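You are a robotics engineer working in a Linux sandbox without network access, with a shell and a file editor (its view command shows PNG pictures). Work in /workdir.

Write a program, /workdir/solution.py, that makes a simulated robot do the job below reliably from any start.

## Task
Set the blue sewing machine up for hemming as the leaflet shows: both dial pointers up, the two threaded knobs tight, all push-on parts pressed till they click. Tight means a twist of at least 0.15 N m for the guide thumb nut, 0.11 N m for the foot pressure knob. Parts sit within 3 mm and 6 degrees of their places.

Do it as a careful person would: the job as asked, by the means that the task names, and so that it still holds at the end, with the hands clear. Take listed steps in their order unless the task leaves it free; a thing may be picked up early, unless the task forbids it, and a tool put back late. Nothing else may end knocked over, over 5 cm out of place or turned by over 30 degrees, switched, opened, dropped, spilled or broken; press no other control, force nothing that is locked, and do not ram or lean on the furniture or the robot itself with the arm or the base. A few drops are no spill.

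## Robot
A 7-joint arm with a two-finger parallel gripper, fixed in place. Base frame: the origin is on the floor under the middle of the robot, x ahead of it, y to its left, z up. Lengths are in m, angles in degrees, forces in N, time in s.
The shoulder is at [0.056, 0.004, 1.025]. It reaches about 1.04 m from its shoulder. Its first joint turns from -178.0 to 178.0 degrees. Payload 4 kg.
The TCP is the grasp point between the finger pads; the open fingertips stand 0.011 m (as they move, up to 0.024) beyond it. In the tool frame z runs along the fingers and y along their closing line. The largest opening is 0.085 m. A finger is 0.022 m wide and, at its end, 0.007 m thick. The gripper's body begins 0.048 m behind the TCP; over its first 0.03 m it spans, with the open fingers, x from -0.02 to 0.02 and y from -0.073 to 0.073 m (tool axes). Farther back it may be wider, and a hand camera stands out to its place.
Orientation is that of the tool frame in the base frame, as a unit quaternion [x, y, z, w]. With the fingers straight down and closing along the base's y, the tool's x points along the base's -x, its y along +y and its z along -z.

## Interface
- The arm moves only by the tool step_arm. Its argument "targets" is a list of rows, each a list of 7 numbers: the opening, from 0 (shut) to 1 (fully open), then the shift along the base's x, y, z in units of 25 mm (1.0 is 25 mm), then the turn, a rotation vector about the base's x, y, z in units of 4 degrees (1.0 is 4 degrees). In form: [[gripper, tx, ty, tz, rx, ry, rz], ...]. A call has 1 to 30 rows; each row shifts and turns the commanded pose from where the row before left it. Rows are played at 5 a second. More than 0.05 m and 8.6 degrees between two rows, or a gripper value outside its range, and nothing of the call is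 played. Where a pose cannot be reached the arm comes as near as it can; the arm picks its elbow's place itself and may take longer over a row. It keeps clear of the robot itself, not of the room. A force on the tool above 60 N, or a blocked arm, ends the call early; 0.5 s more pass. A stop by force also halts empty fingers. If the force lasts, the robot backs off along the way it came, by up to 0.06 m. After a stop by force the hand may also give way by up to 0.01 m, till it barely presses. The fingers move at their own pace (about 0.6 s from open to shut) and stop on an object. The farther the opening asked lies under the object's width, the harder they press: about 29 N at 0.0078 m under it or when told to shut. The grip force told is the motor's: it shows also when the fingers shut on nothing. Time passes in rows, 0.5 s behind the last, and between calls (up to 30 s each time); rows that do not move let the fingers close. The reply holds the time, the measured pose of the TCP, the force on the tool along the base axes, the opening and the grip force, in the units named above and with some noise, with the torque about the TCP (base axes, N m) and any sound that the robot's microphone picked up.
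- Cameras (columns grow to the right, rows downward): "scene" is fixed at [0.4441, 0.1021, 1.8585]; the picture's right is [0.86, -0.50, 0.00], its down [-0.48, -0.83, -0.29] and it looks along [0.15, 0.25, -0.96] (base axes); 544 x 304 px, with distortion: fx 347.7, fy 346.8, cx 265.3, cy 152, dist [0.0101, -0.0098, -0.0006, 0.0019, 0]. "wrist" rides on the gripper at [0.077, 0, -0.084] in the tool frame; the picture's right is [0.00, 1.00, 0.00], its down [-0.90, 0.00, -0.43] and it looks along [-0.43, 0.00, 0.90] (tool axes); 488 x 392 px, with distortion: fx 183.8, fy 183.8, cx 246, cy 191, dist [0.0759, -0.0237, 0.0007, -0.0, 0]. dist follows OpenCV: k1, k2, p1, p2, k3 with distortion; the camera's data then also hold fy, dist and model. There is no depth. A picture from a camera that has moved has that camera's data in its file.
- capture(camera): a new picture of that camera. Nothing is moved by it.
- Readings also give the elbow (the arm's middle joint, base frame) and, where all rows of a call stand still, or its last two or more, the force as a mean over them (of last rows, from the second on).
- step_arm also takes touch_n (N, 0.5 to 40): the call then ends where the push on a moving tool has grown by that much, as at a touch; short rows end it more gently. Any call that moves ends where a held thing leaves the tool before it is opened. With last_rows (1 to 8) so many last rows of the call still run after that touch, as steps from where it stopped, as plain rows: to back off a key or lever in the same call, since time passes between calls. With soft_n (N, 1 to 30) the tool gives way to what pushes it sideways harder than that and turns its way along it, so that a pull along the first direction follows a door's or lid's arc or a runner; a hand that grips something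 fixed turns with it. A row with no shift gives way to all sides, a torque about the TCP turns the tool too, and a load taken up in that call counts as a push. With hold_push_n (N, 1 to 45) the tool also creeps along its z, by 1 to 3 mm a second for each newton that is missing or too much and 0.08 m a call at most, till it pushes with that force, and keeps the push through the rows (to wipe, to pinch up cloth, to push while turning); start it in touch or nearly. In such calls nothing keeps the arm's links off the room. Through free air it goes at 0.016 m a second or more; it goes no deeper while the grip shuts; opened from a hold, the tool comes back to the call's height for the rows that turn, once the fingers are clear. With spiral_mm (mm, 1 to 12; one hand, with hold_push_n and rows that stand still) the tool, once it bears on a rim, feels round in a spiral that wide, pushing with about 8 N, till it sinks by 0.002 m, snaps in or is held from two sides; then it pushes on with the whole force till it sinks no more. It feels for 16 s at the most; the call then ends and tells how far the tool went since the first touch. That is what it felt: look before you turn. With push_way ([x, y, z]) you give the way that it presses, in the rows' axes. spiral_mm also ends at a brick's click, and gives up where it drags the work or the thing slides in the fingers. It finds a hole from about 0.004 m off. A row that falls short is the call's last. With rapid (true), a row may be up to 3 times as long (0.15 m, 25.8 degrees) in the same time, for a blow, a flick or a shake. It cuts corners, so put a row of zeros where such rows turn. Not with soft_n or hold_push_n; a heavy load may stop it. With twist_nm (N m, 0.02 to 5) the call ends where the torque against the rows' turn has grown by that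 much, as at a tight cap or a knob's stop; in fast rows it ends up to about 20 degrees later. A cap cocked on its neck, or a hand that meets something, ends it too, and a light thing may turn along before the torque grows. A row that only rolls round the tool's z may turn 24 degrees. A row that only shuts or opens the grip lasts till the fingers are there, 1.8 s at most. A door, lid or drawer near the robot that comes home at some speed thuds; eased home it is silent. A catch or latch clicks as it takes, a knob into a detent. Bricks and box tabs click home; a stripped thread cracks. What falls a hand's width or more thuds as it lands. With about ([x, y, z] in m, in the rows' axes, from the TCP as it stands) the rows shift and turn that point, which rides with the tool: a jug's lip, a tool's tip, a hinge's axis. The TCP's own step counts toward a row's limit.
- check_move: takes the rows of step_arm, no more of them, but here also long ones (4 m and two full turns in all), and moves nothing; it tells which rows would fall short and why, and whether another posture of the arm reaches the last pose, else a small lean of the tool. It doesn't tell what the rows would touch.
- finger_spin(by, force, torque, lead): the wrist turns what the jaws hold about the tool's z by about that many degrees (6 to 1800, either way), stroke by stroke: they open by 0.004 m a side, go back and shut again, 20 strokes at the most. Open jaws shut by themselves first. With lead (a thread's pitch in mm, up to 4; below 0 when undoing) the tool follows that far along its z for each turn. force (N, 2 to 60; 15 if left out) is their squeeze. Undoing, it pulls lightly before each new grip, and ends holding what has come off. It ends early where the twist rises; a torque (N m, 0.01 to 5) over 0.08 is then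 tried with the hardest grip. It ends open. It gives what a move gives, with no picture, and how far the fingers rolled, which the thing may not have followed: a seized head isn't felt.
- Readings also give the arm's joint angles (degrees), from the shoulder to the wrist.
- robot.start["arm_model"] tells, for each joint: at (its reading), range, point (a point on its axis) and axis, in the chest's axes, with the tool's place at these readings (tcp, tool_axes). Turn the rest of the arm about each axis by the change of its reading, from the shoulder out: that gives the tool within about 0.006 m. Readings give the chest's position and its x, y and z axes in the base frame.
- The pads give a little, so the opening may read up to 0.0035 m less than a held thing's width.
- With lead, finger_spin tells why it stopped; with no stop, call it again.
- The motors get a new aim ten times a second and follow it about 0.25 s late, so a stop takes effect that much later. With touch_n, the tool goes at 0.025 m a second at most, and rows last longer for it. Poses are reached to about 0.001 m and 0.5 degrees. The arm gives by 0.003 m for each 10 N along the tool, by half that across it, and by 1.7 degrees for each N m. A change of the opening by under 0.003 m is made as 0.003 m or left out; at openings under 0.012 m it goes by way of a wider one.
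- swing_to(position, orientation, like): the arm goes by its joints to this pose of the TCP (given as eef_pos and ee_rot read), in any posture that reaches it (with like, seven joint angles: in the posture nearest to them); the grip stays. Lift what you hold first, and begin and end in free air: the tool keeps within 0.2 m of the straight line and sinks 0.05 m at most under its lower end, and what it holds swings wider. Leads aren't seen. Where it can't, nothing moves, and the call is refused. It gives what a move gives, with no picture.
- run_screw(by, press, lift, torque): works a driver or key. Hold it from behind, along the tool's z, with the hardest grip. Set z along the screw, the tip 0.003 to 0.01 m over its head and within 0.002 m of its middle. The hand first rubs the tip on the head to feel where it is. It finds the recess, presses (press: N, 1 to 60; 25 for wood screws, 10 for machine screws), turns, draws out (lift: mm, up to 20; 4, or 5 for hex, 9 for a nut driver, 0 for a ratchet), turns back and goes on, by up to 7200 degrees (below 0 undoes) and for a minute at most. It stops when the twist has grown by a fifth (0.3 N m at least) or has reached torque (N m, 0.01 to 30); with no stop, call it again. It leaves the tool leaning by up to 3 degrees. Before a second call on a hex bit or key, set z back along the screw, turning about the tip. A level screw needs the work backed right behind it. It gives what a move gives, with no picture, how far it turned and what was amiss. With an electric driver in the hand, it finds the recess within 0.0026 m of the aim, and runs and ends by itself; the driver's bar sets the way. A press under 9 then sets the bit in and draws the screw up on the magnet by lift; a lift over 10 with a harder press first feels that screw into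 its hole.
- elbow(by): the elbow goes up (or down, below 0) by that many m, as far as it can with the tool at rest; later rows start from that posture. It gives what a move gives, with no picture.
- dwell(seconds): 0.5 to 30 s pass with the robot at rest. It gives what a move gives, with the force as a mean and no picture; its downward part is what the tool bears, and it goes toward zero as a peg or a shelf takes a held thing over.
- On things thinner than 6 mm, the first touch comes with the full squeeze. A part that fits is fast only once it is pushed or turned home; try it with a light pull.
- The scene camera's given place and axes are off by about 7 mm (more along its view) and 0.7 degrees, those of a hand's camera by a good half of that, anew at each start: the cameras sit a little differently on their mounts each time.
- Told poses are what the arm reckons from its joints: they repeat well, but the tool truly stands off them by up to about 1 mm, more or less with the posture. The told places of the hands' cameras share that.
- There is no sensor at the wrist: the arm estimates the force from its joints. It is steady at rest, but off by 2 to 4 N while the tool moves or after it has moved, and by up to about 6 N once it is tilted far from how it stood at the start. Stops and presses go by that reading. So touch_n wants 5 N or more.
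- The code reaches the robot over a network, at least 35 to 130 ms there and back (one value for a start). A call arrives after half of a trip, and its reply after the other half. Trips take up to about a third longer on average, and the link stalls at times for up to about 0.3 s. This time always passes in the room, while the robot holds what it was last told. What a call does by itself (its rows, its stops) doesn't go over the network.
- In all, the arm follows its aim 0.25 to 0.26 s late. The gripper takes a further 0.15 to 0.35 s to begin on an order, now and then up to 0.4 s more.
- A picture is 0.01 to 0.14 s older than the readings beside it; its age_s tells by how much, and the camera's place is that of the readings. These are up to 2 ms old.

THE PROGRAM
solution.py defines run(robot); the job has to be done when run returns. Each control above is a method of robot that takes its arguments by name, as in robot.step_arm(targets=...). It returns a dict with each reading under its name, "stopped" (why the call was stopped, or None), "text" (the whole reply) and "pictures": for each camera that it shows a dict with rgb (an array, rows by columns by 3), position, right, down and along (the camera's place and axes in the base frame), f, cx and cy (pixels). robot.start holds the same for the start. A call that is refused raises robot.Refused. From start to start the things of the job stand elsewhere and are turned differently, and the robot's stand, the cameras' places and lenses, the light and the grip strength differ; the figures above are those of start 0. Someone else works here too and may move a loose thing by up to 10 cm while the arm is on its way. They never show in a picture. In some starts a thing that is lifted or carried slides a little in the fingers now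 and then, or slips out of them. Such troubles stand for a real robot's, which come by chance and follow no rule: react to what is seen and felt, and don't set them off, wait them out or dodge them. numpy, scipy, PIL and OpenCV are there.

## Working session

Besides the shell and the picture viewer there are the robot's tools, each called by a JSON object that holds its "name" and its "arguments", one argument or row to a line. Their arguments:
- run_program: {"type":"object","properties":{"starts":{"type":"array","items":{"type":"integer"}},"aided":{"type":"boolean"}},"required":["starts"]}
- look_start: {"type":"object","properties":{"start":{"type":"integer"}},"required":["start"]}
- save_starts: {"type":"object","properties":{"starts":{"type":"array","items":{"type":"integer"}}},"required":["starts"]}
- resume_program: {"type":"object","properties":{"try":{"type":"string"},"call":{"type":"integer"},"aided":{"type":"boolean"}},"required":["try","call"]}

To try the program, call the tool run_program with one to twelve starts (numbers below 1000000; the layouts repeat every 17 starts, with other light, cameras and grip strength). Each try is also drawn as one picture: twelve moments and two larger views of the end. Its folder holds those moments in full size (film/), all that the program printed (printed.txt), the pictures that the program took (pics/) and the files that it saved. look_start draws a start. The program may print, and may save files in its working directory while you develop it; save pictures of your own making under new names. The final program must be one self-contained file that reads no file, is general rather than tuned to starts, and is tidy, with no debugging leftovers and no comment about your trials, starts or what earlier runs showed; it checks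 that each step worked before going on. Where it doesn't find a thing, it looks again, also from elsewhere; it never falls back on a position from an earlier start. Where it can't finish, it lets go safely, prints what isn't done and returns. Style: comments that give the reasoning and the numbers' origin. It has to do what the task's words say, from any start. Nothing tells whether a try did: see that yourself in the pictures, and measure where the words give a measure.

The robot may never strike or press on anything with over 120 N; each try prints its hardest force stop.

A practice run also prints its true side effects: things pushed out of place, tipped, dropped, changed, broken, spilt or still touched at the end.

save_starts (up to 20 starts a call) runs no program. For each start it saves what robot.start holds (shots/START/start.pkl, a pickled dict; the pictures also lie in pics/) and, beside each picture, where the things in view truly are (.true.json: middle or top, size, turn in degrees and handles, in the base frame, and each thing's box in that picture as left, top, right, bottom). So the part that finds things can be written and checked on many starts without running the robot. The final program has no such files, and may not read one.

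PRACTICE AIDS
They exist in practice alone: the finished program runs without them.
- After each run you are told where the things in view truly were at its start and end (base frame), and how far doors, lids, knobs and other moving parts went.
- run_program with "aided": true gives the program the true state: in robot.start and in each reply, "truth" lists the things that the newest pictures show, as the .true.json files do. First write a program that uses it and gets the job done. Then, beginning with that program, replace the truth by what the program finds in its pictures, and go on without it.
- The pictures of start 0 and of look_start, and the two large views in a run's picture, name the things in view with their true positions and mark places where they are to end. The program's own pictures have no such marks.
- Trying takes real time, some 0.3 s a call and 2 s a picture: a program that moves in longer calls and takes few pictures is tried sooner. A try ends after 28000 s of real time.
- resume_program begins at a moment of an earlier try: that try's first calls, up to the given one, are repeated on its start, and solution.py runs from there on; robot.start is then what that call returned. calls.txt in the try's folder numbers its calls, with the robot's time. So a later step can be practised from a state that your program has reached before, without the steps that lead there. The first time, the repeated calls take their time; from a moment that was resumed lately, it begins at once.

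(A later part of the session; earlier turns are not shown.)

```bash
cd /workdir && cat src/j_job.py dev/tail.py dev/build.sh; cat dev/lg.py dev/tb.py dev/ev.py dev/h2.py dev/h4.py dev/i1.py dev/sc.py
```

```text
# ------------------------------------------------------------------ the job

PITCH = 0.001  # of both threads, which are six turns long
STROKE_STEP = 7.5  # degrees a row
OVER_TOP = 0.002  # touches are planned to end this high, as the well's parts lie under its rim


class Job(Handler):
    """Fits the parts one after the other."""

    def __init__(self, robot):
        super().__init__(robot)
        self.done = []

    @property
    def clicked(self):
        return "snap" in self.heard

    def wiggle(self, axis, angle, force):
        """Turn the held part about its axis while leaning on it, which frees it where it binds."""
        middle = (self.tool @ inverse(self.carry.grasp))[:3, 3]
        self.play(np.tile(np.r_[0, 0, 0, axis * angle / 3], (3, 1)), hold_push_n=force,
                  push_way=(-axis).tolist(), about=(middle - self.tool[:3, 3]).tolist())

    def insert(self, part):
        """Slide the held part onto its pin or into its socket, and let go of it."""
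        target, way = self.bring(self.varied(self.carry.places))
        end, axis, entry = target @ self.carry.grasp, unit(way), part.entry - part.drop

        def left():
            return (self.tool[:3, 3] - end[:3, 3]) @ axis

        self.heard = ""
        if self.come_in(end, way, 7, entry + 0.006, 0.004) > max(entry - 0.003, 0.002):
            self.bear(axis, 25 if part.clicks else 8, 10, spiral_mm=4)
            if left() > max(entry - 0.002, 0.002) and not self.clicked:
                raise Trouble("it does not go in")
        if part.clicks:
            # Push fits need up to 24 N, and the force reading is up to 4 N off.
            for force in (12, 20, 27, 32):
                if not self.clicked:
                    self.bear(axis, force)
        else:
            for angle in (1, -2, 3, -4, 2) if part.keyed else ():
                if left() > 0.0015:
                    self.wiggle(axis, angle, 7)
            if left() > 0.0015:
                self.bear(axis, 9)
        if abs(self.force @ axis) > 5:
            self.bear(axis, 1, 4)  # a bent arm would spring forward as the fingers open
        self.fitted.append(part)
        self.let_go(target @ shift(-part.drop * Z))

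    def touches(self, part):
        """The approaches that set the shut fingertips on top of a part that is on the machine."""
        tips = Hold(0.0, part.height + OVER_TOP, on_corner=True)
        off = {NUT: -0.007, CASE: 0.0135}.get(part, 0.0)  # beside the stud, and on the case's rim
        choice = [Style(0.0, tips.sides, tips.grasps(lean, off * np.sign(lean)), (lean / 40) ** 2)
                  for lean in LEANS if lean or not off]
        options = listed(approaches(self, self.solids(but=part), self.places[part], 0.03, 0.0, choice))
        return sorted(options, key=lambda approach: approach.cost + self.miss(approach.tool) / 0.02)

    def press(self, options, forces=()):
        """Touch a part by one of these approaches, and press with these forces until it clicks.
        Gives the approach, and how much higher the part stands than it should."""
        approach = self.go_before(options)
        axis = unit(approach.way)
        self.come_in(approach.tool, approach.way, 7, 0.015, OVER_TOP + 0.003)
        for force in forces:
            if not self.clicked:
                self.bear(axis, force)
        height = (self.tool - approach.tool)[:3, 3] @ axis + OVER_TOP
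        self.back_out()
        return approach, height

    def stroke_plan(self, part):
        """The longest turn that the hand can give a knob: the tool's poses along it, clockwise and
        with the knob right down, and the approach to the first of them."""
        seat, solids = self.machine @ part.seat, self.solids(but=part)
        hold = replace(part.holds[0], sides=tuple(np.arange(180, -180, -STROKE_STEP)), play=0)
        options = approaches(self, solids, seat, 0.03, 0.008, styles([hold], (0, -12, 12, -24, 24, 30, -36)))
        for rows in range(12, 3, -1):
            runs = [[sides.get((first + k) % len(hold.sides)) for k in range(rows + 1)]
                    for sides in options.values() for first in sides]
            runs = [run for run in runs if all(run)]
            if runs:
                strokes = np.array([[approach.tool for approach in run] for run in runs])
                postures, costs = self.rate(solids, strokes[:, ::2])
                costs += [max(approach.cost for approach in run) for run in runs]
                best = (costs + self.setbacks * self.chance.random(len(costs))).argmin()
                if costs[best] < 8 or (np.isfinite(costs[best]) and rows <= 6):
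                    return strokes[best], replace(runs[best][0], posture=postures[best])
        raise Trouble("the hand has no room to turn it")

    def wind(self, stroke, approach, height, turns):
        """Turn a knob that stands `height` over its seat, stroke by stroke, following it down."""
        sweep = STROKE_STEP * (len(stroke) - 1) / 360
        self.go_before([approach])
        self.come_in(shift(height * Z) @ stroke[0], approach.way)
        for _ in range(int(np.ceil(turns / sweep))):
            begin = self.tool
            self.grip(0.0)
            heights = np.maximum(height - np.linspace(0, PITCH * sweep, len(stroke)), 0)
            if self.follow((shift(heights[:, None] * Z) @ stroke)[1:], begin):
                raise Trouble("the hand was stopped as it turned")
            self.after_stroke()
            height = heights[-1]
            self.grip(approach.gap)
            self.follow(shift(height * Z) @ stroke[np.r_[len(stroke) - 3:0:-2, 0, 0]], rapid=True)
        self.back_out()

    def after_stroke(self):
        pass

    def screw(self, part):
        """Run a knob down its thread and tighten it. The arm's torque reading is too rough to stop
        by, so the pads serve as a clutch: they slip on the knob at 0.17 N m or more. It is tight
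        once the fingertips feel that a whole turn of the hand took it less than half a pitch down."""
        stroke, approach = self.stroke_plan(part)
        self.heard = ""
        self.wind(stroke, approach, part.drop, part.drop / PITCH)
        touch, height = self.press(self.touches(part))
        for _ in range(4):
            self.wind(stroke, approach, height, max(height / PITCH, 1))
            before, height = height, self.press([touch])[1]
            self.report(part, before, height)
            if before - height < PITCH / 2 and height < 0.002:
                return
        raise Trouble("it does not run down its thread")

    def report(self, *values):
        pass

    def seen_on_seat(self, part, view):
        """Whether a view shows a part at its place, and by how much it is seen too high there."""
        pose = self.places[part]
        towards = apply(inverse(pose), view.eye)
        ways = unit(np.cross(Z, towards)), Z if angle_between(towards, Z) > 30 else unit(towards * [1, 1, 0])
        screens = [solid.placed(self.machine) for solid in MACHINE] + part.at(pose)
        moves = np.c_[0.002 * np.array(ways), np.zeros((2, 3))]
        found, share = align([view], part.outline, pose, moves, screens, (4, 2.5, 1.5))
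        return share > 0.38, (inverse(pose) @ found)[2, 3]

    def check_seat(self, part):
        """Make sure that a part which does not click is in its place."""
        if part in (CASE, BOBBIN):  # they were let go early, and may have stuck on their way down
            if self.press(self.touches(part))[1] > 0.0025:
                self.lose(part, self.places[part][:3, 3])
                raise Trouble("it stands too high")
        if not self.seen_on_seat(part, self.snap())[0]:
            self.lose(part, self.places[part][:3, 3])
            raise Trouble("it is not seen in its place")

    def fit(self, part):
        if not self.held and part not in self.places:
            self.search(part)
        if part not in self.fitted:
            if not self.held:
                self.fetch(part)
            self.insert(part)
        if part.clicks and not self.clicked:
            self.check_seat(part)
            self.press(self.varied(self.touches(part)), (20, 32))
            if not self.clicked:
                raise Trouble("no click was heard")
        if part.twist:
            self.screw(part)
        if not part.clicks:
            self.check_seat(part)

    def get_clear(self):
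        """After a setback: leave the narrow place, and put back what is still in the fingers."""
        if not self.held and self.opening == 0 and self.gap > 0.002:
            self.grip(self.gap + RELEASE_PLAY)
        self.back_out()
        if self.held:
            self.put_back()

    def see_through(self, part):
        """Fit a part, with a few more tries after setbacks. False if it could not be done."""
        for self.setbacks in range(7):
            try:
                self.get_clear()
                self.fit(part)
                return True
            except Trouble as trouble:
                print(f"{part.name}: {trouble}")
        return False

    def run(self):
        self.survey()
        for part in PARTS:
            if not self.see_through(part):
                return
            self.done.append(part)
        posture = high_posture(self.joints[0], self.joints[6])
        self.travel(self.solids(), self.arm.forward(posture[None])[0][0], posture)


def run(robot):
    Job(robot).run()

import pickle,re,traceback
np.set_printoptions(suppress=True,linewidth=200,legacy="1.25")
PUSH=(BARE_BOBBIN,FELT,SPOOL); TWIST=True; SKIP=True
class Tap:
    def __init__(s,robot,dev): s.r=robot; s.last=None; s.start=robot.start; s.Refused=robot.Refused; s.dev=dev
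    def __getattr__(s,c):
        def f(**a):
            d=s.dev
            try: R=getattr(s.r,c)(**a)
            except s.Refused as e: d.note('REFUSED',c,str(e)[:60]); raise
            if c=='capture': s.last=R; return R
            t=[l for l in R['text'].split('\n') if not re.match(r'(time_s|eef_pos|ee_rot|wrist_force|torque|finger_gap|finger_force|joint angles|elbow|joints allow a turn about the tool.s z of|chest \w+|mean force):',l)]
            T=shift(R['eef_pos']); T[:3,:3]=Rotation.from_quat(R['ee_rot']).as_matrix()
            d.calls.append(dict(c=c,opt={k:v for k,v in a.items() if k not in('targets','like','position','orientation')},rows=a.get('targets'),pos=a.get('position'),n=len(a.get('targets',[])),t=R['time_s'],tool=T,F=R['wrist_force'],T=R['torque'],gap=R['finger_gap'],ff=R['finger_force'],text=' '.join(t),stack='/'.join(d.stack),part=d.part and d.part.name,q=np.array(R['joint angles'])))
            return R
        return f
class Dev(Job):
    def __init__(s,robot):
        super().__init__(Tap(robot,s)); s.log=[]; s.calls=[]; s.stack=['s']; s.part=None; s.lines=[]
    def note(s,*a): s.lines.append(f"{s.reading['time_s']:.0f} "+' '.join(map(str,a)))
    def snap(s):
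        v=super().snap(); r=s.robot.last
        s.log.append(dict(tag='/'.join(s.stack),part=s.part and s.part.name,pic=r['pictures']['wrist'],reading={k:v for k,v in s.reading.items() if k!='pictures'},truth=r.get('truth'),places={p.name:T for p,T in s.places.items()},held=s.held and s.held.name,grasp=s.held and s.carry.grasp,fitted=[p.name for p in s.fitted]))
        return v
    def fit(s,p):
        s.part=p
        try: super().fit(p)
        except Trouble as t:
            s.note('TROUBLE',p.name,t)
            if SKIP and 'not found' in str(t): print('SKIP',p.name); return
            raise
        if p.clicks: s.stack.append('check'); s.snap(); s.stack.pop()
    def see_through(s,p):
        r=super().see_through(p)
        if not r: print('FAILED',p.name); s.get_clear()
        return r or SKIP
    def let_go(s,pose):
        if s.held in PUSH and 'insert' in s.stack:
            s.bear(Z,16); s.bear(Z,26,3); s.bear(Z,1,4)
            if s.clicked: print('CLICK',s.held.name)
        super().let_go(pose)
    def after_stroke(s):
        if TWIST and s.stack.count('wind') and s.winds>1: s.rest(3)
    def screw(s,p): s.winds=0; super().screw(p)
    def wind(s,*a): s.winds+=1; super().wind(*a)
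    def report(s,p,*v): s.note('HEIGHT',p.name,(np.array(v)*1e3).round(1))
def wrap_(name):
    f=getattr(Dev,name)
    def g(s,*a,**k):
        s.stack.append(name)
        try: return f(s,*a,**k)
        finally: s.stack.pop()
    setattr(Dev,name,g)
for n_ in ('pick','bring','insert','press','screw','wind','check_seat','search','put_down','drag_cover','make_way','travel','get_clear'): wrap_(n_)
def run(robot):
    d=Dev(robot)
    try: d.run()
    except Exception as e: print(d.part and d.part.name,traceback.format_exc()[-500:])
    finally: pickle.dump(dict(log=d.log,calls=d.calls,lines=d.lines,machine=d.machine,mount=d.mount,table=d.table,start={k:v for k,v in robot.start.items() if k!='pictures'}),open('log.pkl','wb'))
#!/bin/bash
# build.sh [dev tail]: concatenates src/*.py (+ a dev tail) into solution.py
cd /workdir; cat src/*.py "$@" > solution.py
# lg.py run start part [stack-regex] : calls of one part, in the machine frame
from data import *
import re
byname={p.name:p for p in PARTS+(RACK,)}
def L(run,n): return pickle.load(open(glob.glob(f'runs/{run}_start{n}/log.pkl')[0],'rb'))
def tr(e,name):
    return next((t for t in e['truth'] or [] if t['name']==name),None)
def short(t):
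    t=re.sub(r'; the commanded pose.*','',t); return t.replace('the force on the tool changed by as much as was asked','touch').replace('stopped in row','stop')[:110]
if __name__=='__main__':
    d=L(*sys.argv[1:3]); Mi=inverse(d['machine']); name=[k for k in byname if sys.argv[3] in k][0]; rx=sys.argv[4] if len(sys.argv)>4 else ''
    t0,t1=map(float,sys.argv[5:7]) if len(sys.argv)>5 else (0,1e9)
    ev=[(c['t'],0,c) for c in d['calls'] if c['part']==name]+[(e['reading']['time_s'],1,dict(e,i=i)) for i,e in enumerate(d['log']) if e['part']==name]
    for t,k,c in sorted(ev,key=lambda x:x[:2]):
        if not re.search(rx,c['tag'] if k else c['stack']) or not t0<=t<=t1: continue
        if k:
            T=tr(c,name); print(f"   pic{c['i']}",T and ((apply(Mi,T['centre'])*1e3).round(1),round(wrap(T['yaw']-heading(d['machine'][:3,0]))),T['tilt']))
        elif c['c']!='dwell':
            o=' '.join(f'{k[:5]}={v}' for k,v in c['opt'].items() if k not in('push_way','about'))
            print(f"{t:.0f} {c['stack'].split('/')[-1][:6]} {c['c'][:2]}{c['n']} {o}",(apply(Mi,c['tool'][:3,3])*1e3).round(1),'F',(np.array(c['F'])@Mi[:3,:3].T).round(0).astype(int),f"Tz{c['T'][2]:.2f} g{c['gap']*1e3:.1f}",short(c['text']))
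# tb.py run [regex] : troubles with the calls before them and the next true pose
from lg import *
for f in sorted(glob.glob(f'runs/{sys.argv[1]}_start*/log.pkl')):
    d=pickle.load(open(f,'rb')); Mi=inverse(d['machine']); n=f.split('start')[1][:-8]; C=d['calls']
    for l in d['lines']:
        if 'TROUBLE' not in l or not re.search(sys.argv[2] if len(sys.argv)>2 else '',l): continue
        t=float(l.split()[0]); i=max(k for k,c in enumerate(C) if c['t']<=t+0.51); i-='slipped' in l; c=C[i]
        e=next((e for e in d['log'] if e['reading']['time_s']>=c['t']-0.01 and tr(e,c['part'])),None); T=e and tr(e,c['part'])
        print(n,l.replace('TROUBLE ','')[:58],'|',c['stack'][2:][-22:],c['c'][:2],c['n'],(apply(Mi,c['tool'][:3,3])*1e3).round().astype(int),f"g{C[i-1]['gap']*1e3:.1f}>{c['gap']*1e3:.1f}",'L'*('left the' in c['text'])+'T'*('thud' in c['text']),'->',T and ((apply(Mi,T['centre'])*1e3).round().astype(int).tolist(),T['tilt']))
# ev.py run : drops and in-hand slides of every try
from lg import *
for f in sorted(glob.glob(f'runs/{sys.argv[1]}_start*/log.pkl')):
    d=pickle.load(open(f,'rb')); Mi=inverse(d['machine']); n=f.split('start')[1][:-8]; C=d['calls']
    for i,c in enumerate(C):
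        if 'left the tool' in c['text'] or 'thud' in c['text'] or 'crack' in c['text']:
            e=next((e for e in d['log'] if e['reading']['time_s']>c['t'] and tr(e,c['part'])),None); T=e and tr(e,c['part'])
            print(n,f"{c['t']:.0f}",c['part'],c['stack'][2:],c['c'][:2],c['n'],(apply(Mi,c['tool'][:3,3])*1e3).round(),short(c['text'])[:50],'->',T and ((apply(Mi,T['centre'])*1e3).round().tolist(),T['tilt']))
    for i,e in enumerate(d['log']):
        T=e['held'] and tr(e,e['held'])
        if T and len(sys.argv)>2:
            p=byname[e['held']]; v=wview(e); P=v.tool@inverse(e['grasp']); c=cloud(p.shape); mid=(c.max(0)+c.min(0))/2
            err=(np.array(T['centre'])-apply(P,mid))@v.tool[:3,:3]*1e3; tilt=T['tilt']-angle_between(P[:3,2],Z)
            if np.abs(err).max()>float(sys.argv[2]) or abs(tilt)>2: print('   ',n,i,p.name,'slide',err.round(1),'tilt',round(tilt))
# h2.py run part starts.. : all pictures of a part, cropped round its true place
from lg import *
name=[k for k in byname if sys.argv[2] in k][0]; T=[]
for n in sys.argv[3:]:
  d=L(sys.argv[1],n)
  for i,e in enumerate(d['log']):
    t=tr(e,name)
    if e['part']==name and t:
        v=wview(e,d['mount']); c=v.project(np.array([t['centre']]))[0].astype(int)
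        l,u=np.clip(c[0]-40,0,408),np.clip(c[1]-40,0,312); im=cv2.resize(v.rgb[u:u+80,l:l+80],None,fx=3,fy=3,interpolation=cv2.INTER_CUBIC)
        cv2.putText(im,f"{n}/{i} {e['tag'][2:][-14:]} {t['tilt']}",(2,12),0,0.45,(0,255,255),1); T.append(im)
T=T[:24]
while len(T)%6: T.append(T[0]*0)
save('v/a.png',np.vstack([np.hstack(T[k:k+6]) for k in range(0,len(T),6)]))
# h4.py run : measure_in_hand against truth (lateral, axial in mm; tilt)
from lg import *
import solution as S
for f in sorted(glob.glob(f'runs/{sys.argv[1]}_start*/log.pkl')):
    d=pickle.load(open(f,'rb')); n=f.split('start')[1][:-8]; out=[]; t=time.time()
    for i,e in enumerate(d['log']):
        T=e['held'] and tr(e,e['held'])
        if not T or not e['tag'].endswith('bring'): continue
        p=byname[e['held']]; v=wview(e,d['mount']); g=measure_in_hand(p,e['grasp'],v); cl=cloud(p.shape); mid=(cl.max(0)+cl.min(0))/2
        r=[]
        for G in (e['grasp'],g):
            P=v.tool@inverse(G); err=(apply(inverse(P),T['centre'])-mid)*1e3; r+=[err@np.cross(G[:3,1],Z),err[2],T['tilt']-angle_between(P[:3,2],Z)]
        dg=inverse(g)@e['grasp']; yaw=heading((e['grasp']@inverse(g))[:3,0])
        out.append(f"{p.name.split()[-1][:5]}({r[0]:+.1f},{r[1]:+.1f},{r[2]:.0f}>"+("=" if g is e['grasp'] else f"{r[3]:+.1f},{r[4]:+.1f},{r[5]:.0f}")+(f" y{yaw:.0f}" if abs(yaw)>0.6 else '')+")")
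    print(n,' '.join(out),round(time.time()-t))
# i1.py run : summary of each insertion
from lg import *
for f in sorted(glob.glob(f'runs/{sys.argv[1]}_start*/log.pkl')):
    d=pickle.load(open(f,'rb')); n=f.split('start')[1][:-8]; C=d['calls']; out=[]
    for p in PARTS:
        s=''
        for k,c in enumerate(C):
            if c['part']!=p.name or not re.search('insert|press',c['stack']) or 'travel' in c['stack']: continue
            o=c['opt']
            if 'spiral_mm' in o:
                ax=-np.array(o['push_way']); m=c['tool'][:3,3]-C[k-1]['tool'][:3,3]; s+=f"S{np.linalg.norm(m-ax*(m@ax))*1e3:.1f}"
            elif 'about' in o: s+='w'
            elif o.get('hold_push_n',0)>8: s+=f".{o['hold_push_n']}"
            if 'snap' in c['text']: s+='!'
        if s: out.append(p.name.split()[-1][:5]+':'+s)
    print(n,'grip',round(np.median([c['ff'] for c in C if c['ff']>15]),1),' '.join(out))
# sc.py run start part : per stroke of a screw: actual turn, torque at end, torque after opening, spring-back
from lg import *
d=L(*sys.argv[1:3]); name=[k for k in byname if sys.argv[3] in k][0]; Mi=inverse(d['machine'])
C=[c for c in d['calls'] if c['part']==name and c['stack'].endswith('screw')]
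def yaw(a,b): return Rotation.from_matrix(b[:3,:3]@a[:3,:3].T).as_rotvec(degrees=True)[2]
tot=0;out=[]
for i,c in enumerate(C):
    if i and c['gap']>C[i-1]['gap']+0.003 and C[i-1]['ff']>15:
        j=i-1
        while C[j-1]['ff']>15: j-=1
        t=yaw(C[j]['tool'],C[i-1]['tool']); tot+=t
        out.append(f"{-tot/360:.1f}:{C[j]['T'][2]-C[j-1]['T'][2]:+.2f}/{C[j+1]['T'][2]-c['T'][2]:+.2f}/{C[i-1]['T'][2]-c['T'][2]:+.2f}/{yaw(C[i-1]['tool'],c['tool']):+.2f}{'*' if 'stopped' in C[j+1]['text'] else ''}")
print(' '.join(out))
```

```bash
cd /workdir && export OMP_NUM_THREADS=1 OPENBLAS_NUM_THREADS=1 && cat dev/data.py && python3 dev/h4.py 032 2>&1 | cut -c1-900
```

```text
import sys,pickle,glob,time; sys.path.insert(0,'.')
from solution import *
np.set_printoptions(suppress=True,linewidth=200,legacy='1.25')
def wview(e,m=np.eye(4)):
    g=e['reading']['finger_gap']; return View(e['pic'],e['reading']['eef_pos'],fingers(g)+hand_body(g),m)
def old():
    for r in ('012_start0','013_start1','013_start2','013_start4','013_start5','013_start6','013_start8'):
        d=pickle.load(open(f'runs/{r}/log.pkl','rb')); yield r,d
def save(n,im): cv2.imwrite(n,np.ascontiguousarray(np.clip(im,0,255).astype(np.uint8)[:,:,::-1]))
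def draw(v,edges,crop,k):
    l,t,r,b=crop; im=cv2.resize(v.rgb[t:b,l:r],None,fx=k,fy=k,interpolation=cv2.INTER_CUBIC)
    for p in (v.project(edges[:,0])-[l,t]+0.5)*k-0.5: cv2.circle(im,tuple(int(round(x)) for x in np.clip(p,-9999,9999)),1,(0,255,255),-1)
    return im
18 case(-0.6,-0.4,-0>-0.7,-0.4,-0) bobbi(+0.7,+0.1,-0>+0.6,+0.0,-0) cover(-0.3,-0.2,-0>-0.7,-1.1,-0) guide(+0.7,+0.0,1>+0.4,-0.6,1) nut(+1.4,-0.0,-0>+1.4,-0.1,-0) dial(+0.2,-0.2,0>-0.4,-0.4,0 y2) dial(-0.2,-1.1,-0>+1.0,-0.8,-0) handw(+1.1,+0.1,-0>+0.8,-0.9,-0) handw(-1.9,-0.3,0>-1.5,-0.5,0) cover(+0.1,-0.1,-0>-0.2,-0.3,-0) knob(-0.1,+0.5,-0>-1.0,-0.2,-0) post(+0.0,-0.3,2>+0.3,-0.1,2) wheel(+0.7,+0.1,-0>+0.8,+0.2,-0) bobbi(+0.7,+0.0,1>+0.1,+0.2,-4) pin(-0.8,+0.6,-0>=) felt(+0.6,+1.4,5>-0.6,-0.9,5) spool(-0.2,+0.2,-0>-0.4,+0.3,-0) spool(+0.6,+0.6,-0>+0.4,+0.5,-0) 1
19 case(-0.1,-0.9,1>-0.1,-0.8,1) bobbi(-1.7,+0.2,-0>-1.6,+0.4,-0) cover(-0.6,-2.0,1>-0.2,-1.3,1) guide(-1.5,+0.0,-0>-1.8,-0.5,-0) nut(-0.6,-0.8,-0>-0.4,-0.5,-0) dial(-1.4,+0.3,0>-0.8,+0.3,0) dial(+0.5,+0.1,-0>+1.0,+0.0,-0 y3) handw(+0.3,-0.8,0>+0.4,-0.8,0) cover(-1.0,-0.5,1>-1.0,-0.4,1) post(-0.9,+0.8,-0>-1.1,+0.7,-0) bobbi(+0.3,-0.4,0>+0.3,-0.4,0) pin(-0.0,+0.4,-0>=) spool(-0.3,-0.1,1>-0.2,-0.1,1) cap(-0.7,+1.5,4>-1.9,-0.0,4) 1
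20 case(+0.5,+0.9,-0>+0.5,+0.6,-0) bobbi(+1.1,+0.0,-0>+1.2,+0.2,-0) cover(+0.8,+0.2,1>+0.6,-0.3,1) guide(+1.1,+0.1,1>+1.0,+0.0,1) nut(+1.0,+0.3,1>+1.1,+0.5,1) dial(+0.6,-0.3,-1>-0.3,-0.5,-1 y-2) dial(+1.4,-1.1,0>+1.4,-1.1,0 y1) handw(-1.6,-0.8,0>-1.6,-0.8,0) cover(+0.0,-0.4,-0>+0.2,-0.3,-0) knob(+0.5,+0.6,-0>-0.6,-0.3,-0) post(-0.2,-0.3,1>+0.1,+1.6,1) wheel(+1.2,-0.6,1>+1.5,-0.4,1) bobbi(+1.2,+0.5,1>+0.9,+0.4,1) pin(+0.7,+0.4,1>+1.0,+14.0,1) felt(+1.1,+1.3,1>+0.9,+0.9,1) spool(-0.1,-0.4,1>-0.0,-0.4,1) 1
21 case(-0.4,-0.1,-0>-1.0,-1.9,-0) bobbi(+0.6,+0.0,-0>+0.3,-0.5,-0) cover(-0.2,+0.4,-0>-0.9,-0.8,-0) guide(+0.1,-0.2,-0>-0.3,-0.8,-0) nut(-1.2,-0.2,1>-0.2,-0.3,-3) dial(-0.2,-0.6,2>-0.7,-0.7,2) dial(-1.0,-0.1,-0>-0.6,-0.0,-0 y1) handw(+0.1,-0.3,1>+1.5,-0.6,1) handw(+0.2,+0.9,-0>+0.0,+1.0,-0) cover(-0.9,-4.5,4>-2.0,-5.3,4) knob(+1.1,-0.5,-0>+0.5,-0.8,-0) post(-0.2,-0.0,-0>-0.0,+0.1,-0) wheel(+0.9,+0.4,-0>+1.3,+0.7,-0) bobbi(-0.2,+0.1,-0>-0.2,+0.1,-0) pin(+0.2,+0.2,-0>=) felt(+0.1,+0.1,1>-0.4,+0.0,1) spool(-0.5,+0.7,1>-0.8,+0.6,1) 1
23 case(+0.3,-0.6,1>-0.0,-0.6,1) bobbi(+0.2,+0.8,1>+0.1,+0.8,1) cover(-1.8,+0.6,1>-2.2,-0.2,1) guide(-2.2,-0.3,1>-2.5,-0.8,1) nut(+0.7,+0.1,-0>+1.2,+0.1,-0) dial(+0.2,+1.2,-1>+0.8,+1.1,-1 y-2) dial(+0.8,+1.2,0>+1.0,+1.2,0 y3) handw(-0.6,-0.0,0>-0.4,+0.0,0) cover(-1.0,+0.1,-0>-1.0,+0.1,-0) knob(+0.2,-1.8,1>-0.3,-2.3,1) post(-0.6,+0.3,1>=) wheel(+1.3,-0.9,1>+1.2,-1.0,1) bobbi(-0.9,+0.3,1>-1.1,+0.1,1) pin(-0.0,+0.4,-0>+0.3,+12.6,-0) felt(-0.5,+1.9,2>-0.5,+1.9,2) spool(-1.3,-0.3,-0>-1.3,-0.3,-0) 1
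24 case(+0.3,+0.5,1>+0.2,+0.3,1) bobbi(+0.5,-0.4,1>+0.6,-0.4,1) cover(-0.4,-3.3,3>+0.1,-2.3,3) guide(-0.6,-0.5,-0>-0.7,-0.5,-0) nut(+0.7,+0.1,-0>+0.4,-0.6,-0) dial(+0.6,+0.4,-0>+0.3,+0.5,-0 y1) dial(+0.7,-0.2,0>+1.3,-0.2,0) handw(+0.1,-0.4,0>+0.6,-0.4,0) cover(-0.4,+0.1,-0>-0.4,+0.2,-0) knob(+1.2,-0.2,-0>+0.2,-1.0,-0) post(+0.5,-0.6,1>+0.6,-0.5,1) wheel(+0.7,+0.2,-0>-0.2,-0.9,-0) bobbi(-0.1,-0.6,1>-0.2,-0.7,1) pin(-0.6,-0.5,-0>-0.3,+8.9,-0) felt(-0.1,+0.1,1>+0.3,+0.2,1) spool(-0.6,+0.2,1>-0.6,+0.2,1) 1
25 case(+0.8,+0.2,-0>+1.0,+0.3,-0) bobbi(-0.3,+0.4,-0>-0.3,+0.4,-0) cover(-0.7,+0.5,1>-0.6,+0.8,1) guide(+1.5,+0.1,0>+0.9,-0.4,0) guide(-0.5,-0.5,-0>-0.7,-0.9,-0) nut(-0.8,-0.6,-0>-0.0,-1.2,-4) dial(+0.5,-0.2,0>+0.8,-0.3,0 y-3) dial(-0.5,+0.1,0>-1.5,-0.1,0 y1) handw(+0.8,-0.6,0>+1.0,-0.6,0) cover(-0.5,+0.2,-0>-0.6,+0.1,-0) knob(+1.3,+0.5,-0>+2.0,+1.1,-0) post(-0.9,-0.1,-0>+0.1,+0.4,-0) wheel(+0.1,-0.0,-0>+0.7,+0.5,-0) bobbi(-0.5,-0.2,1>-0.6,-0.3,1) pin(+0.4,+0.0,-0>=) felt(+0.5,-0.4,-0>+0.4,-0.4,-0) spool(-0.8,-0.3,1>-1.0,-0.5,1) 1
28 case(-0.1,-0.4,-0>-0.2,-0.8,-0) bobbi(+0.2,-0.5,1>+0.0,-0.8,1) cover(-0.2,-0.2,-0>-0.5,-0.7,-0) guide(-0.2,+0.2,-0>-0.2,+0.2,-0) nut(-0.2,-0.1,1>-0.2,-0.1,1) dial(+1.3,-0.1,-0>+0.0,-0.5,-0 y3) dial(+0.6,+0.6,0>+0.3,+0.6,0 y-1) handw(-0.8,+0.2,-0>-1.3,+0.2,-0) cover(-0.6,-0.2,-1>-0.7,-0.2,-1) knob(-0.3,-0.4,-0>+0.7,+0.4,-0) post(+0.2,+1.6,1>-0.7,+0.9,1) wheel(+1.0,+0.2,-0>+1.4,+0.5,-0) bobbi(-0.5,-0.2,1>-0.5,+0.3,-4) felt(+0.6,+0.7,2>+0.7,+0.8,2) spool(-0.8,-0.0,1>-0.9,-0.0,1) 1
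29 case(+0.3,-0.0,3>+0.2,-0.0,3) bobbi(-0.0,+0.2,-0>-0.1,+0.1,-0) cover(-0.7,+0.3,-0>-0.6,+0.5,-0) guide(-0.4,-0.3,-1>-0.4,-0.3,-1) nut(+0.5,-1.8,-0>+0.9,-1.1,-0) dial(-1.1,+0.4,0>+0.0,-0.1,0 y-2) dial(+0.2,-0.4,-0>-0.5,-0.4,-0) handw(+0.5,-0.1,0>+0.6,-0.1,0) cover(+0.4,-0.6,-0>+0.3,-0.7,-0) knob(+0.5,+0.3,0>-0.9,-0.8,0) post(+0.3,+0.7,1>+0.6,+0.8,1) wheel(+1.3,+0.5,1>+1.6,+0.8,1) bobbi(+0.1,-0.1,1>-0.1,-0.3,1) pin(+0.3,-0.3,1>=) felt(-1.1,+1.3,4>-2.2,-0.9,4) spool(-0.7,-0.3,-1>-0.7,-0.3,-1) 1
31 case(+0.1,+0.3,-0>-0.1,+0.3,-0) bobbi(-0.2,-0.8,1>-0.0,-0.5,1) cover(-0.9,-2.6,3>-0.4,-1.7,3) guide(-0.6,+0.1,-1>-0.8,-0.3,-1) nut(+0.1,-0.6,1>+0.4,-0.6,1) dial(+0.8,-0.8,-0>+0.7,-0.8,-0 y-1) dial(-2.2,-0.0,3>-1.2,-0.6,3 y-5) dial(-0.6,+0.3,-0>-1.1,+0.2,-0 y2) handw(-0.8,-0.3,0>-0.9,-0.3,0) cover(-0.2,+0.1,0>-0.5,-0.1,0) knob(+0.3,+0.1,-0>+1.0,+0.6,-6) post(+0.1,+0.2,1>+0.3,+0.3,1) wheel(-0.9,-0.1,1>-0.1,+0.3,1) bobbi(-0.4,-0.0,-0>-0.2,+0.1,-0) pin(+0.4,+0.4,-0>=) felt(-0.6,+1.3,1>-1.2,+0.1,1) spool(-0.4,+0.3,1>-0.6,+0.2,1) 1
32 case(-0.2,-0.4,-0>-0.2,-0.4,-0) bobbi(+1.2,-0.5,1>+1.0,-0.8,1) cover(-0.1,+0.0,-0>-0.4,-0.7,-0) guide(-0.4,-0.2,-0>-0.5,-0.4,-0) nut(+0.4,-0.0,1>+0.6,+0.4,1) dial(+2.3,-0.0,1>+2.2,-0.1,1) dial(+1.2,+0.2,-0>+1.2,+0.2,-0) dial(+1.8,-0.0,-0>+1.0,-1.4,-0 y-11) dial(-0.4,-0.2,-1>-0.2,-0.2,-1 y1) handw(-0.7,-0.2,1>+0.1,-0.1,1) cover(-0.3,+0.4,-0>-0.6,+0.2,-0) knob(+0.7,+0.7,1>-0.1,+0.1,1) wheel(+2.9,-3.1,1>+3.5,-3.1,-3) bobbi(-0.2,-0.2,1>-0.3,-0.2,1) pin(+0.1,-0.1,1>=) felt(+0.2,+2.1,5>-0.5,+1.9,5) spool(+0.0,+1.1,-0>-0.6,+0.6,-0) cap(+0.8,+0.1,1>+0.4,-0.3,1) 1
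33 case(-1.9,-0.5,1>-1.8,-0.5,1) bobbi(+1.8,+0.0,1>+1.9,+0.2,1) cover(+1.3,-0.3,1>+1.2,-0.4,1) guide(+1.5,+0.1,1>+1.5,+0.1,1) nut(+0.9,+0.8,-0>+1.3,+1.5,-0) dial(+0.0,-2.8,0>+0.9,-2.7,0) dial(-2.7,-2.0,0>-1.6,-1.7,0 y1) handw(-0.2,-2.7,0>+1.9,-3.1,0) cover(+0.2,+0.6,-0>-0.2,+0.2,-0) knob(+0.5,-0.3,-0>-0.2,-1.0,-0) post(+0.1,-0.1,-0>+0.2,+0.0,-0) wheel(+0.5,+0.2,1>+0.8,+0.5,1) bobbi(-1.0,+1.0,1>-0.8,+1.1,1) pin(+0.6,+0.0,-0>=) felt(-0.7,+1.3,5>-0.7,+1.3,5) spool(+0.9,+0.9,-0>+0.4,+0.6,-0) 1
```

```bash
cd /workdir && export OMP_NUM_THREADS=1 OPENBLAS_NUM_THREADS=1 && python3 dev/i1.py 032 2>&1 | cut -c1-500; ls runs | tail -30 | tr '\n' ' '; ls runs/032_start19 runs/032_start19/pics | head -20
```

```text
18 grip 36.6 bobbi:S4.1 cover:.12.20! guide:S2.3 dial:.12.20.27! dial:.12.20.27! handw:.12.20! cover:wwwww.9 post:S2.0! wheel:.12! bobbi:.16.26 pin:.12.20! felt:.9.16.26 spool:.16.26 cap:.12!
19 grip 35.6 case:S0.6 cover:S1.7! guide:S0.7wwwww.9 dial:.12.20! dial:.12.20.27! handw:.12.20! cover:wwwww.9 post:S3.7.12.20.27.32 wheel:S5.4.12.20.27.32 bobbi:.16.26 pin:.12.20! felt:.9.16.26 spool:.16.26 cap:.12!
20 grip 31.5 cover:.12.20! dial:.12.20! dial:.12.20! handw:.12.20! cover:wwwww.9 post:.12.20! wheel:S3.5! bobbi:.16.26 pin:.12.20! felt:.16.26 spool:.16.26 cap:.12!
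21 grip 37.6 cover:S1.4! dial:.12.20! dial:.12.20.27! handw:.12.20! cover:wwwww.9 post:.12.20! wheel:.12! bobbi:.16.26 pin:.12.20! felt:.16.26 spool:.16.26 cap:.12!
23 grip 31.6 cover:.12.20! guide:S2.8 dial:.12.20! dial:.12! handw:.12.20.27! cover:wwwww.9 knob:S0.1 post:.12.20! wheel:.12! bobbi:.16.26 pin:.12.20! felt:.9.16.26 spool:.16.26 cap:.12!
24 grip 31.6 cover:S1.8! guide:S1.4 dial:.12.20! dial:.12.20! handw:.12.20.27! post:.12.20! wheel:.12! bobbi:.16.26 pin:.12.20! felt:.16.26 spool:.16.26 cap:.12.20!
25 grip 30.6 cover:.12.20! dial:.12.20! dial:S1.3! handw:.12.20! cover:wwwww.9 post:S9.6.12.20.27.32.20! wheel:.12! bobbi:.16.26 pin:.12.20! felt:.16.26 spool:.16.26 cap:.12!
28 grip 37.6 cover:S0.9.12.20! guide:S2.3 dial:.12.20.27! dial:.12.20.27! handw:.12.20.27! post:.12.20! wheel:.12! bobbi:.16.26 felt:.16.26 spool:.16.26 cap:.12.20.27.32.20.32
29 grip 34.5 cover:.12.20! dial:.12.20! dial:.12.20.27! handw:.12.20.27! post:.12.20! wheel:.12! bobbi:.16.26 pin:.12.20! felt:.9.16.26 spool:.9.16.26 cap:.12!
31 grip 38.6 cover:S1.3! guide:S2.5 dial:.12.20.27! dial:.12.20.27! handw:.12.20! cover:wwwww.9 post:S0.4! wheel:.12! bobbi:.16.26 pin:.12.20! felt:.16.26 spool:.16.26 cap:.12!
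32 grip 38.6 cover:.12.20! dial:.12.20! dial:.12.20! handw:.12.20! cover:wwwww.9 wheel:S4.5! bobbi:.16.26 pin:.12.20! felt:.16.26 spool:.16.26 cap:!
33 grip 34.6 case:S4.1 bobbi:S3.8 cover:S2.8! guide:S1.4wwwww.9 dial:S3.2! dial:.12.20! handw:S1.7! cover:wwwww post:.12.20! wheel:.12! bobbi:.16.26 pin:.12.20! felt:.16.26 spool:.16.26 cap:.12!
028_start22 028_start23 028_start24 028_start25 028_start26 028_start27 028_start28 029_start29 029_start30 029_start31 029_start32 029_start33 030_start5 031_start17 031_start22 031_start26 031_start27 031_start30 032_start18 032_start19 032_start20 032_start21 032_start23 032_start24 032_start25 032_start28 032_start29 032_start31 032_start32 032_start33 runs/032_start19:
calls.txt
film
film.png
log.pkl
pics
printed.txt
solution.py

runs/032_start19/pics:
000_scene.json
000_scene.png
000_wrist.json
000_wrist.png
001_scene.json
001_scene.png
007_wrist.json
007_wrist.png
011_wrist.json
011_wrist.png
```

```bash
cd /workdir && export OMP_NUM_THREADS=1 OPENBLAS_NUM_THREADS=1 && python3 dev/tb.py 031 | cut -c1-200; python3 dev/tb.py 032 | cut -c1-200
```

```text
18 206 wound bobbin it slipped out of the fingers | insert/bring/travel sw 0 [-245 -154  135] g19.8>0.0 LT -> ([-252, -158, 6], 0)
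18 677 guide thumb nut it is not seen in its place | check_seat dw 0 [-72 -80 122] g0.0>0.0  -> ([-71, -80, 63], 0)
18 751 guide thumb nut it was not found | search dw 0 [  50 -262  169] g85.1>85.1  -> ([-71, -80, 63], 0)
19 153 bobbin case it slipped out of the fingers | pick st 3 [-445  -30   89] g0.0>0.0  -> ([-450, -115, 7], 0)
19 411 guide thumb nut it slipped out of the fingers | insert/bring/travel sw 0 [-102 -155  125] g22.3>0.0 L -> ([-114, -162, 5], 0)
19 922 small handwheel it slipped out of the fingers | pick st 3 [ -5 139  81] g54.5>34.3 L -> ([-8, 138, 11], 0)
19 980 small handwheel it slipped out of the fingers | insert/bring/travel st 13 [-11 136 268] g54.5>0.0 LT -> ([-8, 137, 11], 0)
19 1100 top cover it is not seen in its place | check_seat dw 0 [ 29   0 291] g61.7>61.7  -> ([-2, 0, 223], 0)
19 1190 top cover it was not found | search dw 0 [  50 -279  180] g85.2>85.2  -> ([-2, 0, 223], 0)
19 1222 foot pressure knob it slipped out of the fingers | insert/bring/travel sw 0 [ 78 -51 307] g25.2>0.0 LT -> ([86, -480, -685], 180)
19 1266 foot pressure knob it was not where it had been seen | pick dw 0 [123  72  86] g35.5>35.5  -> ([86, -480, -685], 180)
19 1311 foot pressure knob it was not where it had been seen | pick dw 0 [224 135  87] g35.5>35.5  -> ([86, -480, -685], 180)
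19 1406 foot pressure knob it was not found | search dw 0 [  50 -279  180] g84.7>84.7  -> ([86, -480, -685], 180)
19 1456 thread guide post it is not seen in its place | check_seat dw 0 [-93  -2 287] g20.4>20.4  -> ([-74, 0, 225], 90)
19 1495 thread guide post it was not where it had been seen | pick dw 0 [-216   19  112] g25.7>25.7  -> ([-74, 0, 225], 90)
19 1584 thread guide post it was not found | search dw 0 [  50 -279  180] g85.2>85.2  -> ([-82, -13, 225], 89)
19 1629 tension wheel it is not seen in its place | check_seat dw 0 [-39   3 272] g28.1>28.1  -> ([-41, 8, 230], 42)
19 1719 tension wheel it was not found | search dw 0 [  50 -279  180] g85.2>85.2  -> ([-41, 8, 230], 42)
20 620 guide thumb nut the hand was stopped as it turned | screw/wind st 12 [-66 -90  95] g22.4>0.0 L -> ([-71, -79, 63], 0)
20 664 guide thumb nut the hand was stopped as it turned | screw/wind st 12 [-68 -89  96] g22.4>0.0 L -> ([-71, -79, 63], 0)
20 697 guide thumb nut the hand was stopped as it turned | screw/wind st 12 [-64 -88  95] g21.9>0.0 L -> ([-71, -79, 63], 0)
20 719 guide thumb nut the hand was stopped as it turned | screw/wind st 12 [-64 -87  95] g21.9>0.0 L -> ([-71, -79, 63], 0)
20 741 guide thumb nut the hand was stopped as it turned | screw/wind st 12 [-64 -88  95] g21.9>0.0 L -> ([-71, -79, 63], 0)
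20 764 guide thumb nut the hand was stopped as it turned | screw/wind st 12 [-64 -88  95] g0.0>0.0 L -> ([-71, -79, 63], 0)
20 805 guide thumb nut the hand was stopped as it turned | screw/wind st 12 [-64 -88  95] g0.0>0.0 L -> ([-71, -79, 63], 0)
20 1567 spool felt it slipped out of the fingers | pick st 3 [-256  -62   81] g0.0>0.0 L -> ([-257, -74, 14], 0)
21 654 guide thumb nut it is not seen in its place | check_seat dw 0 [-72 -80 124] g0.0>0.0  -> ([-70, -81, 63], 0)
21 733 guide thumb nut it was not found | search dw 0 [  50 -262  168] g85.2>85.2  -> ([-70, -81, 63], 0)
21 1543 hemming thread spool it is not seen in its place | check_seat dw 0 [ 20  -1 372] g37.2>37.2  -> ([24, 1, 253], 0)
21 1629 hemming thread spool it was not found | search dw 0 [  50 -262  169] g85.2>85.2  -> ([24, 1, 253], 0)
23 284 wound bobbin it is not seen in its place | check_seat dw 0 [-147  -82  104] g0.0>0.0  -> ([-142, -79, 44], 0)
23 373 wound bobbin it was not found | search dw 0 [  27 -275  180] g85.2>85.2  -> ([-142, -79, 44], 0)
23 863 stitch dial it was not where it had been seen | pick dw 0 [198 -44  83] g52.8>52.8  -> ([177, -119, 9], 0)
24 348 guide thumb nut it slipped out of the fingers | pick st 3 [-430  -69   85] g0.0>0.0  -> ([-437, 23, 5], 0)
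24 684 guide thumb nut it is not seen in its place | check_seat dw 0 [-72 -80 122] g0.0>0.0  -> ([-70, -82, 63], 0)
24 771 guide thumb nut it was not found | search dw 0 [  50 -279  180] g85.1>85.1  -> ([-70, -82, 63], 0)
25 697 guide thumb nut it is not seen in its place | check_seat dw 0 [-71 -80 123] g0.0>0.0  -> ([-71, -81, 63], 0)
25 781 guide thumb nut it was not found | search dw 0 [  50 -279  180] g85.2>85.2  -> ([-71, -81, 63], 0)
25 867 stitch dial the fingers met something above it | make_way/pick st 3 [147 -67  41] g53.2>53.6  -> ([152, -104, 9], 0)
28 686 guide thumb nut it is not seen in its place | check_seat dw 0 [-71 -81 122] g0.0>0.0  -> ([-70, -81, 63], 0)
28 761 guide thumb nut it was not found | search dw 0 [  50 -263  169] g85.3>85.3  -> ([-70, -81, 63], 0)
28 833 stitch dial it slipped out of the fingers | pick st 3 [ 254 -150   84] g0.0>0.0  -> ([178, -172, 9], 0)
28 1430 spool pin it slipped out of the fingers | insert/bring/travel sw 0 [-263   39  128] g6.4>0.0 L -> ([-324, 47, 24], 95)
28 1518 spool pin it was not found | search dw 0 [  51 -263  169] g85.3>85.3  -> ([-324, 47, 24], 95)
28 1669 spool cap no click was heard | press st 2 [ 29   2 322] g0.0>0.0  -> None
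28 1670 spool cap it is not seen in its place | check_seat dw 0 [ 29   2 321] g0.0>0.0  -> None
28 1759 spool cap it was not found | search dw 0 [  50 -263  169] g84.8>84.8  -> None
29 299 hem guide it slipped out of the fingers | pick st 3 [-257 -179   87] g0.0>0.0  -> ([-337, -98, 8], 0)
29 876 top cover it slipped out of the fingers | pick st 3 [  21 -192   78] g55.9>9.5 L -> ([-5, -186, 6], 0)
31 760 stitch dial it slipped out of the fingers | pick st 3 [-16 155  84] g0.0>0.0  -> ([34, 223, 9], 0)
31 1374 tension wheel it slipped out of the fingers | insert/bring/travel st 10 [249 -11 156] g23.2>0.0 LT -> ([248, 3, 7], 0)
31 1629 hemming thread spool it is not seen in its place | check_seat dw 0 [ 20   1 373] g37.1>37.1  -> ([22, 1, 253], 0)
31 1728 hemming thread spool it was not found | search dw 0 [  50 -262  169] g85.1>85.1  -> ([22, 1, 253], 0)
32 347 guide thumb nut it slipped out of the fingers | pick st 3 [ 194 -177   85] g0.0>0.0  -> ([265, -167, 5], 0)
32 387 guide thumb nut it slipped out of the fingers | pick st 3 [ 270 -172   85] g22.4>0.0 L -> ([258, -175, 5], 0)
32 1413 thread guide post it slipped out of the fingers | insert/bring/travel st 2 [-324   27  159] g15.7>0.0 L -> ([-367, -11, 8], 90)
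32 1494 thread guide post it was not found | search dw 0 [ 104 -275  193] g84.8>84.8  -> ([-367, -11, 8], 90)
33 226 wound bobbin it slipped out of the fingers | insert st 10 [-136  -83   84] g20.0>0.0 L -> ([-143, -78, 46], 11)
33 305 wound bobbin it was not found | search dw 0 [  50 -262  169] g85.3>85.3  -> ([-143, -78, 46], 11)
33 1562 spool felt it slipped out of the fingers | pick st 3 [-259  -28   80] g0.0>0.0 L -> ([-252, -32, 14], 0)
33 1729 spool cap it slipped out of the fingers | pick st 3 [ 200 -175   84] g0.0>0.0  -> None
```

```bash
cd /workdir && export OMP_NUM_THREADS=1 OPENBLAS_NUM_THREADS=1 && for n in 19 18 21 24; do echo == $n; python3 dev/lg.py 032 $n "top cover" 'insert$|bring$|check' | cut -c1-150; done
```

```text
== 19
   pic55 (array([ -2.3,  -0.8, 261. ]), 0, 1)
1084 insert st1  [ 28.8  -0.4 260.6] F [-1  0 -2] Tz-0.16 g55.9 
1085 insert st1  [ 29.    0.6 261.3] F [-1  0 -2] Tz-0.05 g55.9 
1087 insert st10 touch=7 [ 28.9   0.8 241. ] F [1 0 1] Tz-0.09 g55.9 stop 8: touch
1088 insert st3 hold_=7 [ 28.9   0.8 241. ] F [ 1 -1  5] Tz-0.35 g55.9 
1090 insert st3 hold_=7 [ 28.9   0.2 241. ] F [ 1 -1  6] Tz0.22 g55.9 
1091 insert st3 hold_=7 [ 29.    0.8 241. ] F [ 0 -3  7] Tz-0.51 g55.9 
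1092 insert st3 hold_=7 [ 29.1  -0.1 240.9] F [2 0 6] Tz0.73 g55.9 
1094 insert st3 hold_=7 [ 29.    0.1 240.9] F [ 1 -1  5] Tz-0.01 g55.9 
1095 insert st5 hold_=9 [ 29.1   0.2 240.9] F [ 1 -2  9] Tz0.01 g55.9 
1096 insert st4 hold_=1 [ 29.    0.3 240.9] F [1 0 0] Tz0.00 g55.9 
1098 insert st1  [ 28.9   0.3 240.9] F [1 0 0] Tz0.01 g61.7 
1099 insert st3  [ 28.9   0.1 291.9] F [ 0  1 -1] Tz-0.11 g61.7 
   pic56 (array([ -1.6,  -0.1, 223. ]), 0, 0)
== 18
   pic58 (array([ -0.9,   0.9, 262. ]), 0, 0)
969 insert st1  [ 27.2   0.  260.3] F [ 2 -1 -1] Tz0.07 g56.0 
969 insert st1  [ 27.8   0.5 259.5] F [ 2 -1  0] Tz0.04 g56.0 
972 insert st9 touch=7 [ 27.6   0.  240.3] F [ 0 -2  2] Tz0.10 g56.0 stop 8: touch
973 insert st3 hold_=7 [ 27.5   0.1 240.2] F [ 0 -2  5] Tz0.08 g56.0 
974 insert st3 hold_=7 [ 27.5  -0.1 240.3] F [ 0 -1  6] Tz0.18 g56.0 
975 insert st3 hold_=7 [ 27.6   0.3 240.3] F [ 1 -1  4] Tz-0.40 g56.0 
976 insert st3 hold_=7 [ 27.6   0.2 240.3] F [2 1 5] Tz0.61 g56.0 
978 insert st3 hold_=7 [ 27.6   0.1 240.3] F [2 0 6] Tz0.04 g56.0 
979 insert st5 hold_=9 [ 27.6   0.1 240.3] F [ 2 -1  9] Tz0.06 g56.0 
980 insert st4 hold_=1 [ 27.6  -0.3 240.3] F [ 2 -1  0] Tz-0.01 g56.0 
982 insert st1  [ 27.8  -0.6 239.5] F [2 0 0] Tz0.11 g61.4 
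983 insert st3  [ 27.6  -0.5 289.8] F [ 1 -2  1] Tz0.03 g61.4 
   pic59 (array([ -0.9,  -0.1, 223. ]), 0, 0)
== 21
   pic54 (array([ -0.4,  -0. , 258. ]), 0, 4)
938 insert st2  [ 28.1   0.2 258.5] F [-3  0 -1] Tz-0.01 g56.0 
939 insert st1  [ 27.5  -0.6 258.2] F [-2  0 -1] Tz-0.04 g56.0 
941 insert st9 touch=7 [ 26.7   0.5 241.7] F [-2 -2  1] Tz-0.03 g56.0 stop 7: touch
942 insert st3 hold_=7 [ 26.7   1.  241.8] F [-5 -2  5] Tz-0.05 g56.0 
943 insert st3 hold_=7 [ 26.8  -0.4 237.1] F [-4 -4  0] Tz0.31 g56.0 
944 insert st3 hold_=7 [ 27.3   0.4 235. ] F [-5 -2  4] Tz-0.61 g56.0 
946 insert st3 hold_=7 [ 27.3  -0.4 231.6] F [-2  0  3] Tz0.83 g56.0 
947 insert st3 hold_=7 [ 27.3  -0.2 229.5] F [-1  2  4] Tz-0.11 g56.0 
948 insert st5 hold_=9 [ 27.3  -0.3 229.5] F [-1  1  9] Tz-0.12 g56.0 
950 insert st4 hold_=1 [ 27.1  -0.7 229.9] F [-2  0 -1] Tz-0.03 g56.0 
951 insert st1  [ 27.4  -0.2 230.1] F [-1  1 -2] Tz-0.01 g61.6 
952 insert st3  [ 27.4   0.1 280.9] F [-1 -2 -1] Tz-0.04 g61.6 
   pic55 (array([ -0.4,   1. , 211. ]), 0, 0)
== 24
   pic57 (array([ -1.7,   0.3, 262. ]), 0, 0)
966 insert st1  [ 26.3  -0.8 260.3] F [1 0 1] Tz-0.04 g56.0 
967 insert st1  [ 27.9   0.3 258.7] F [ 0  1 -1] Tz-0.09 g56.0 
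970 insert st9 touch=7 [ 27.    0.2 227.8] F [1 1 2] Tz-0.01 g56.0 stop 9: touch
971 insert st1  [ 27.    0.2 227.8] F [1 1 2] Tz0.01 g61.4 
972 insert st3  [ 27.4  -0.5 278.9] F [1 0 0] Tz-0.12 g61.4 
   pic58 (array([ -1. ,  -0.4, 211. ]), 0, 0)
```

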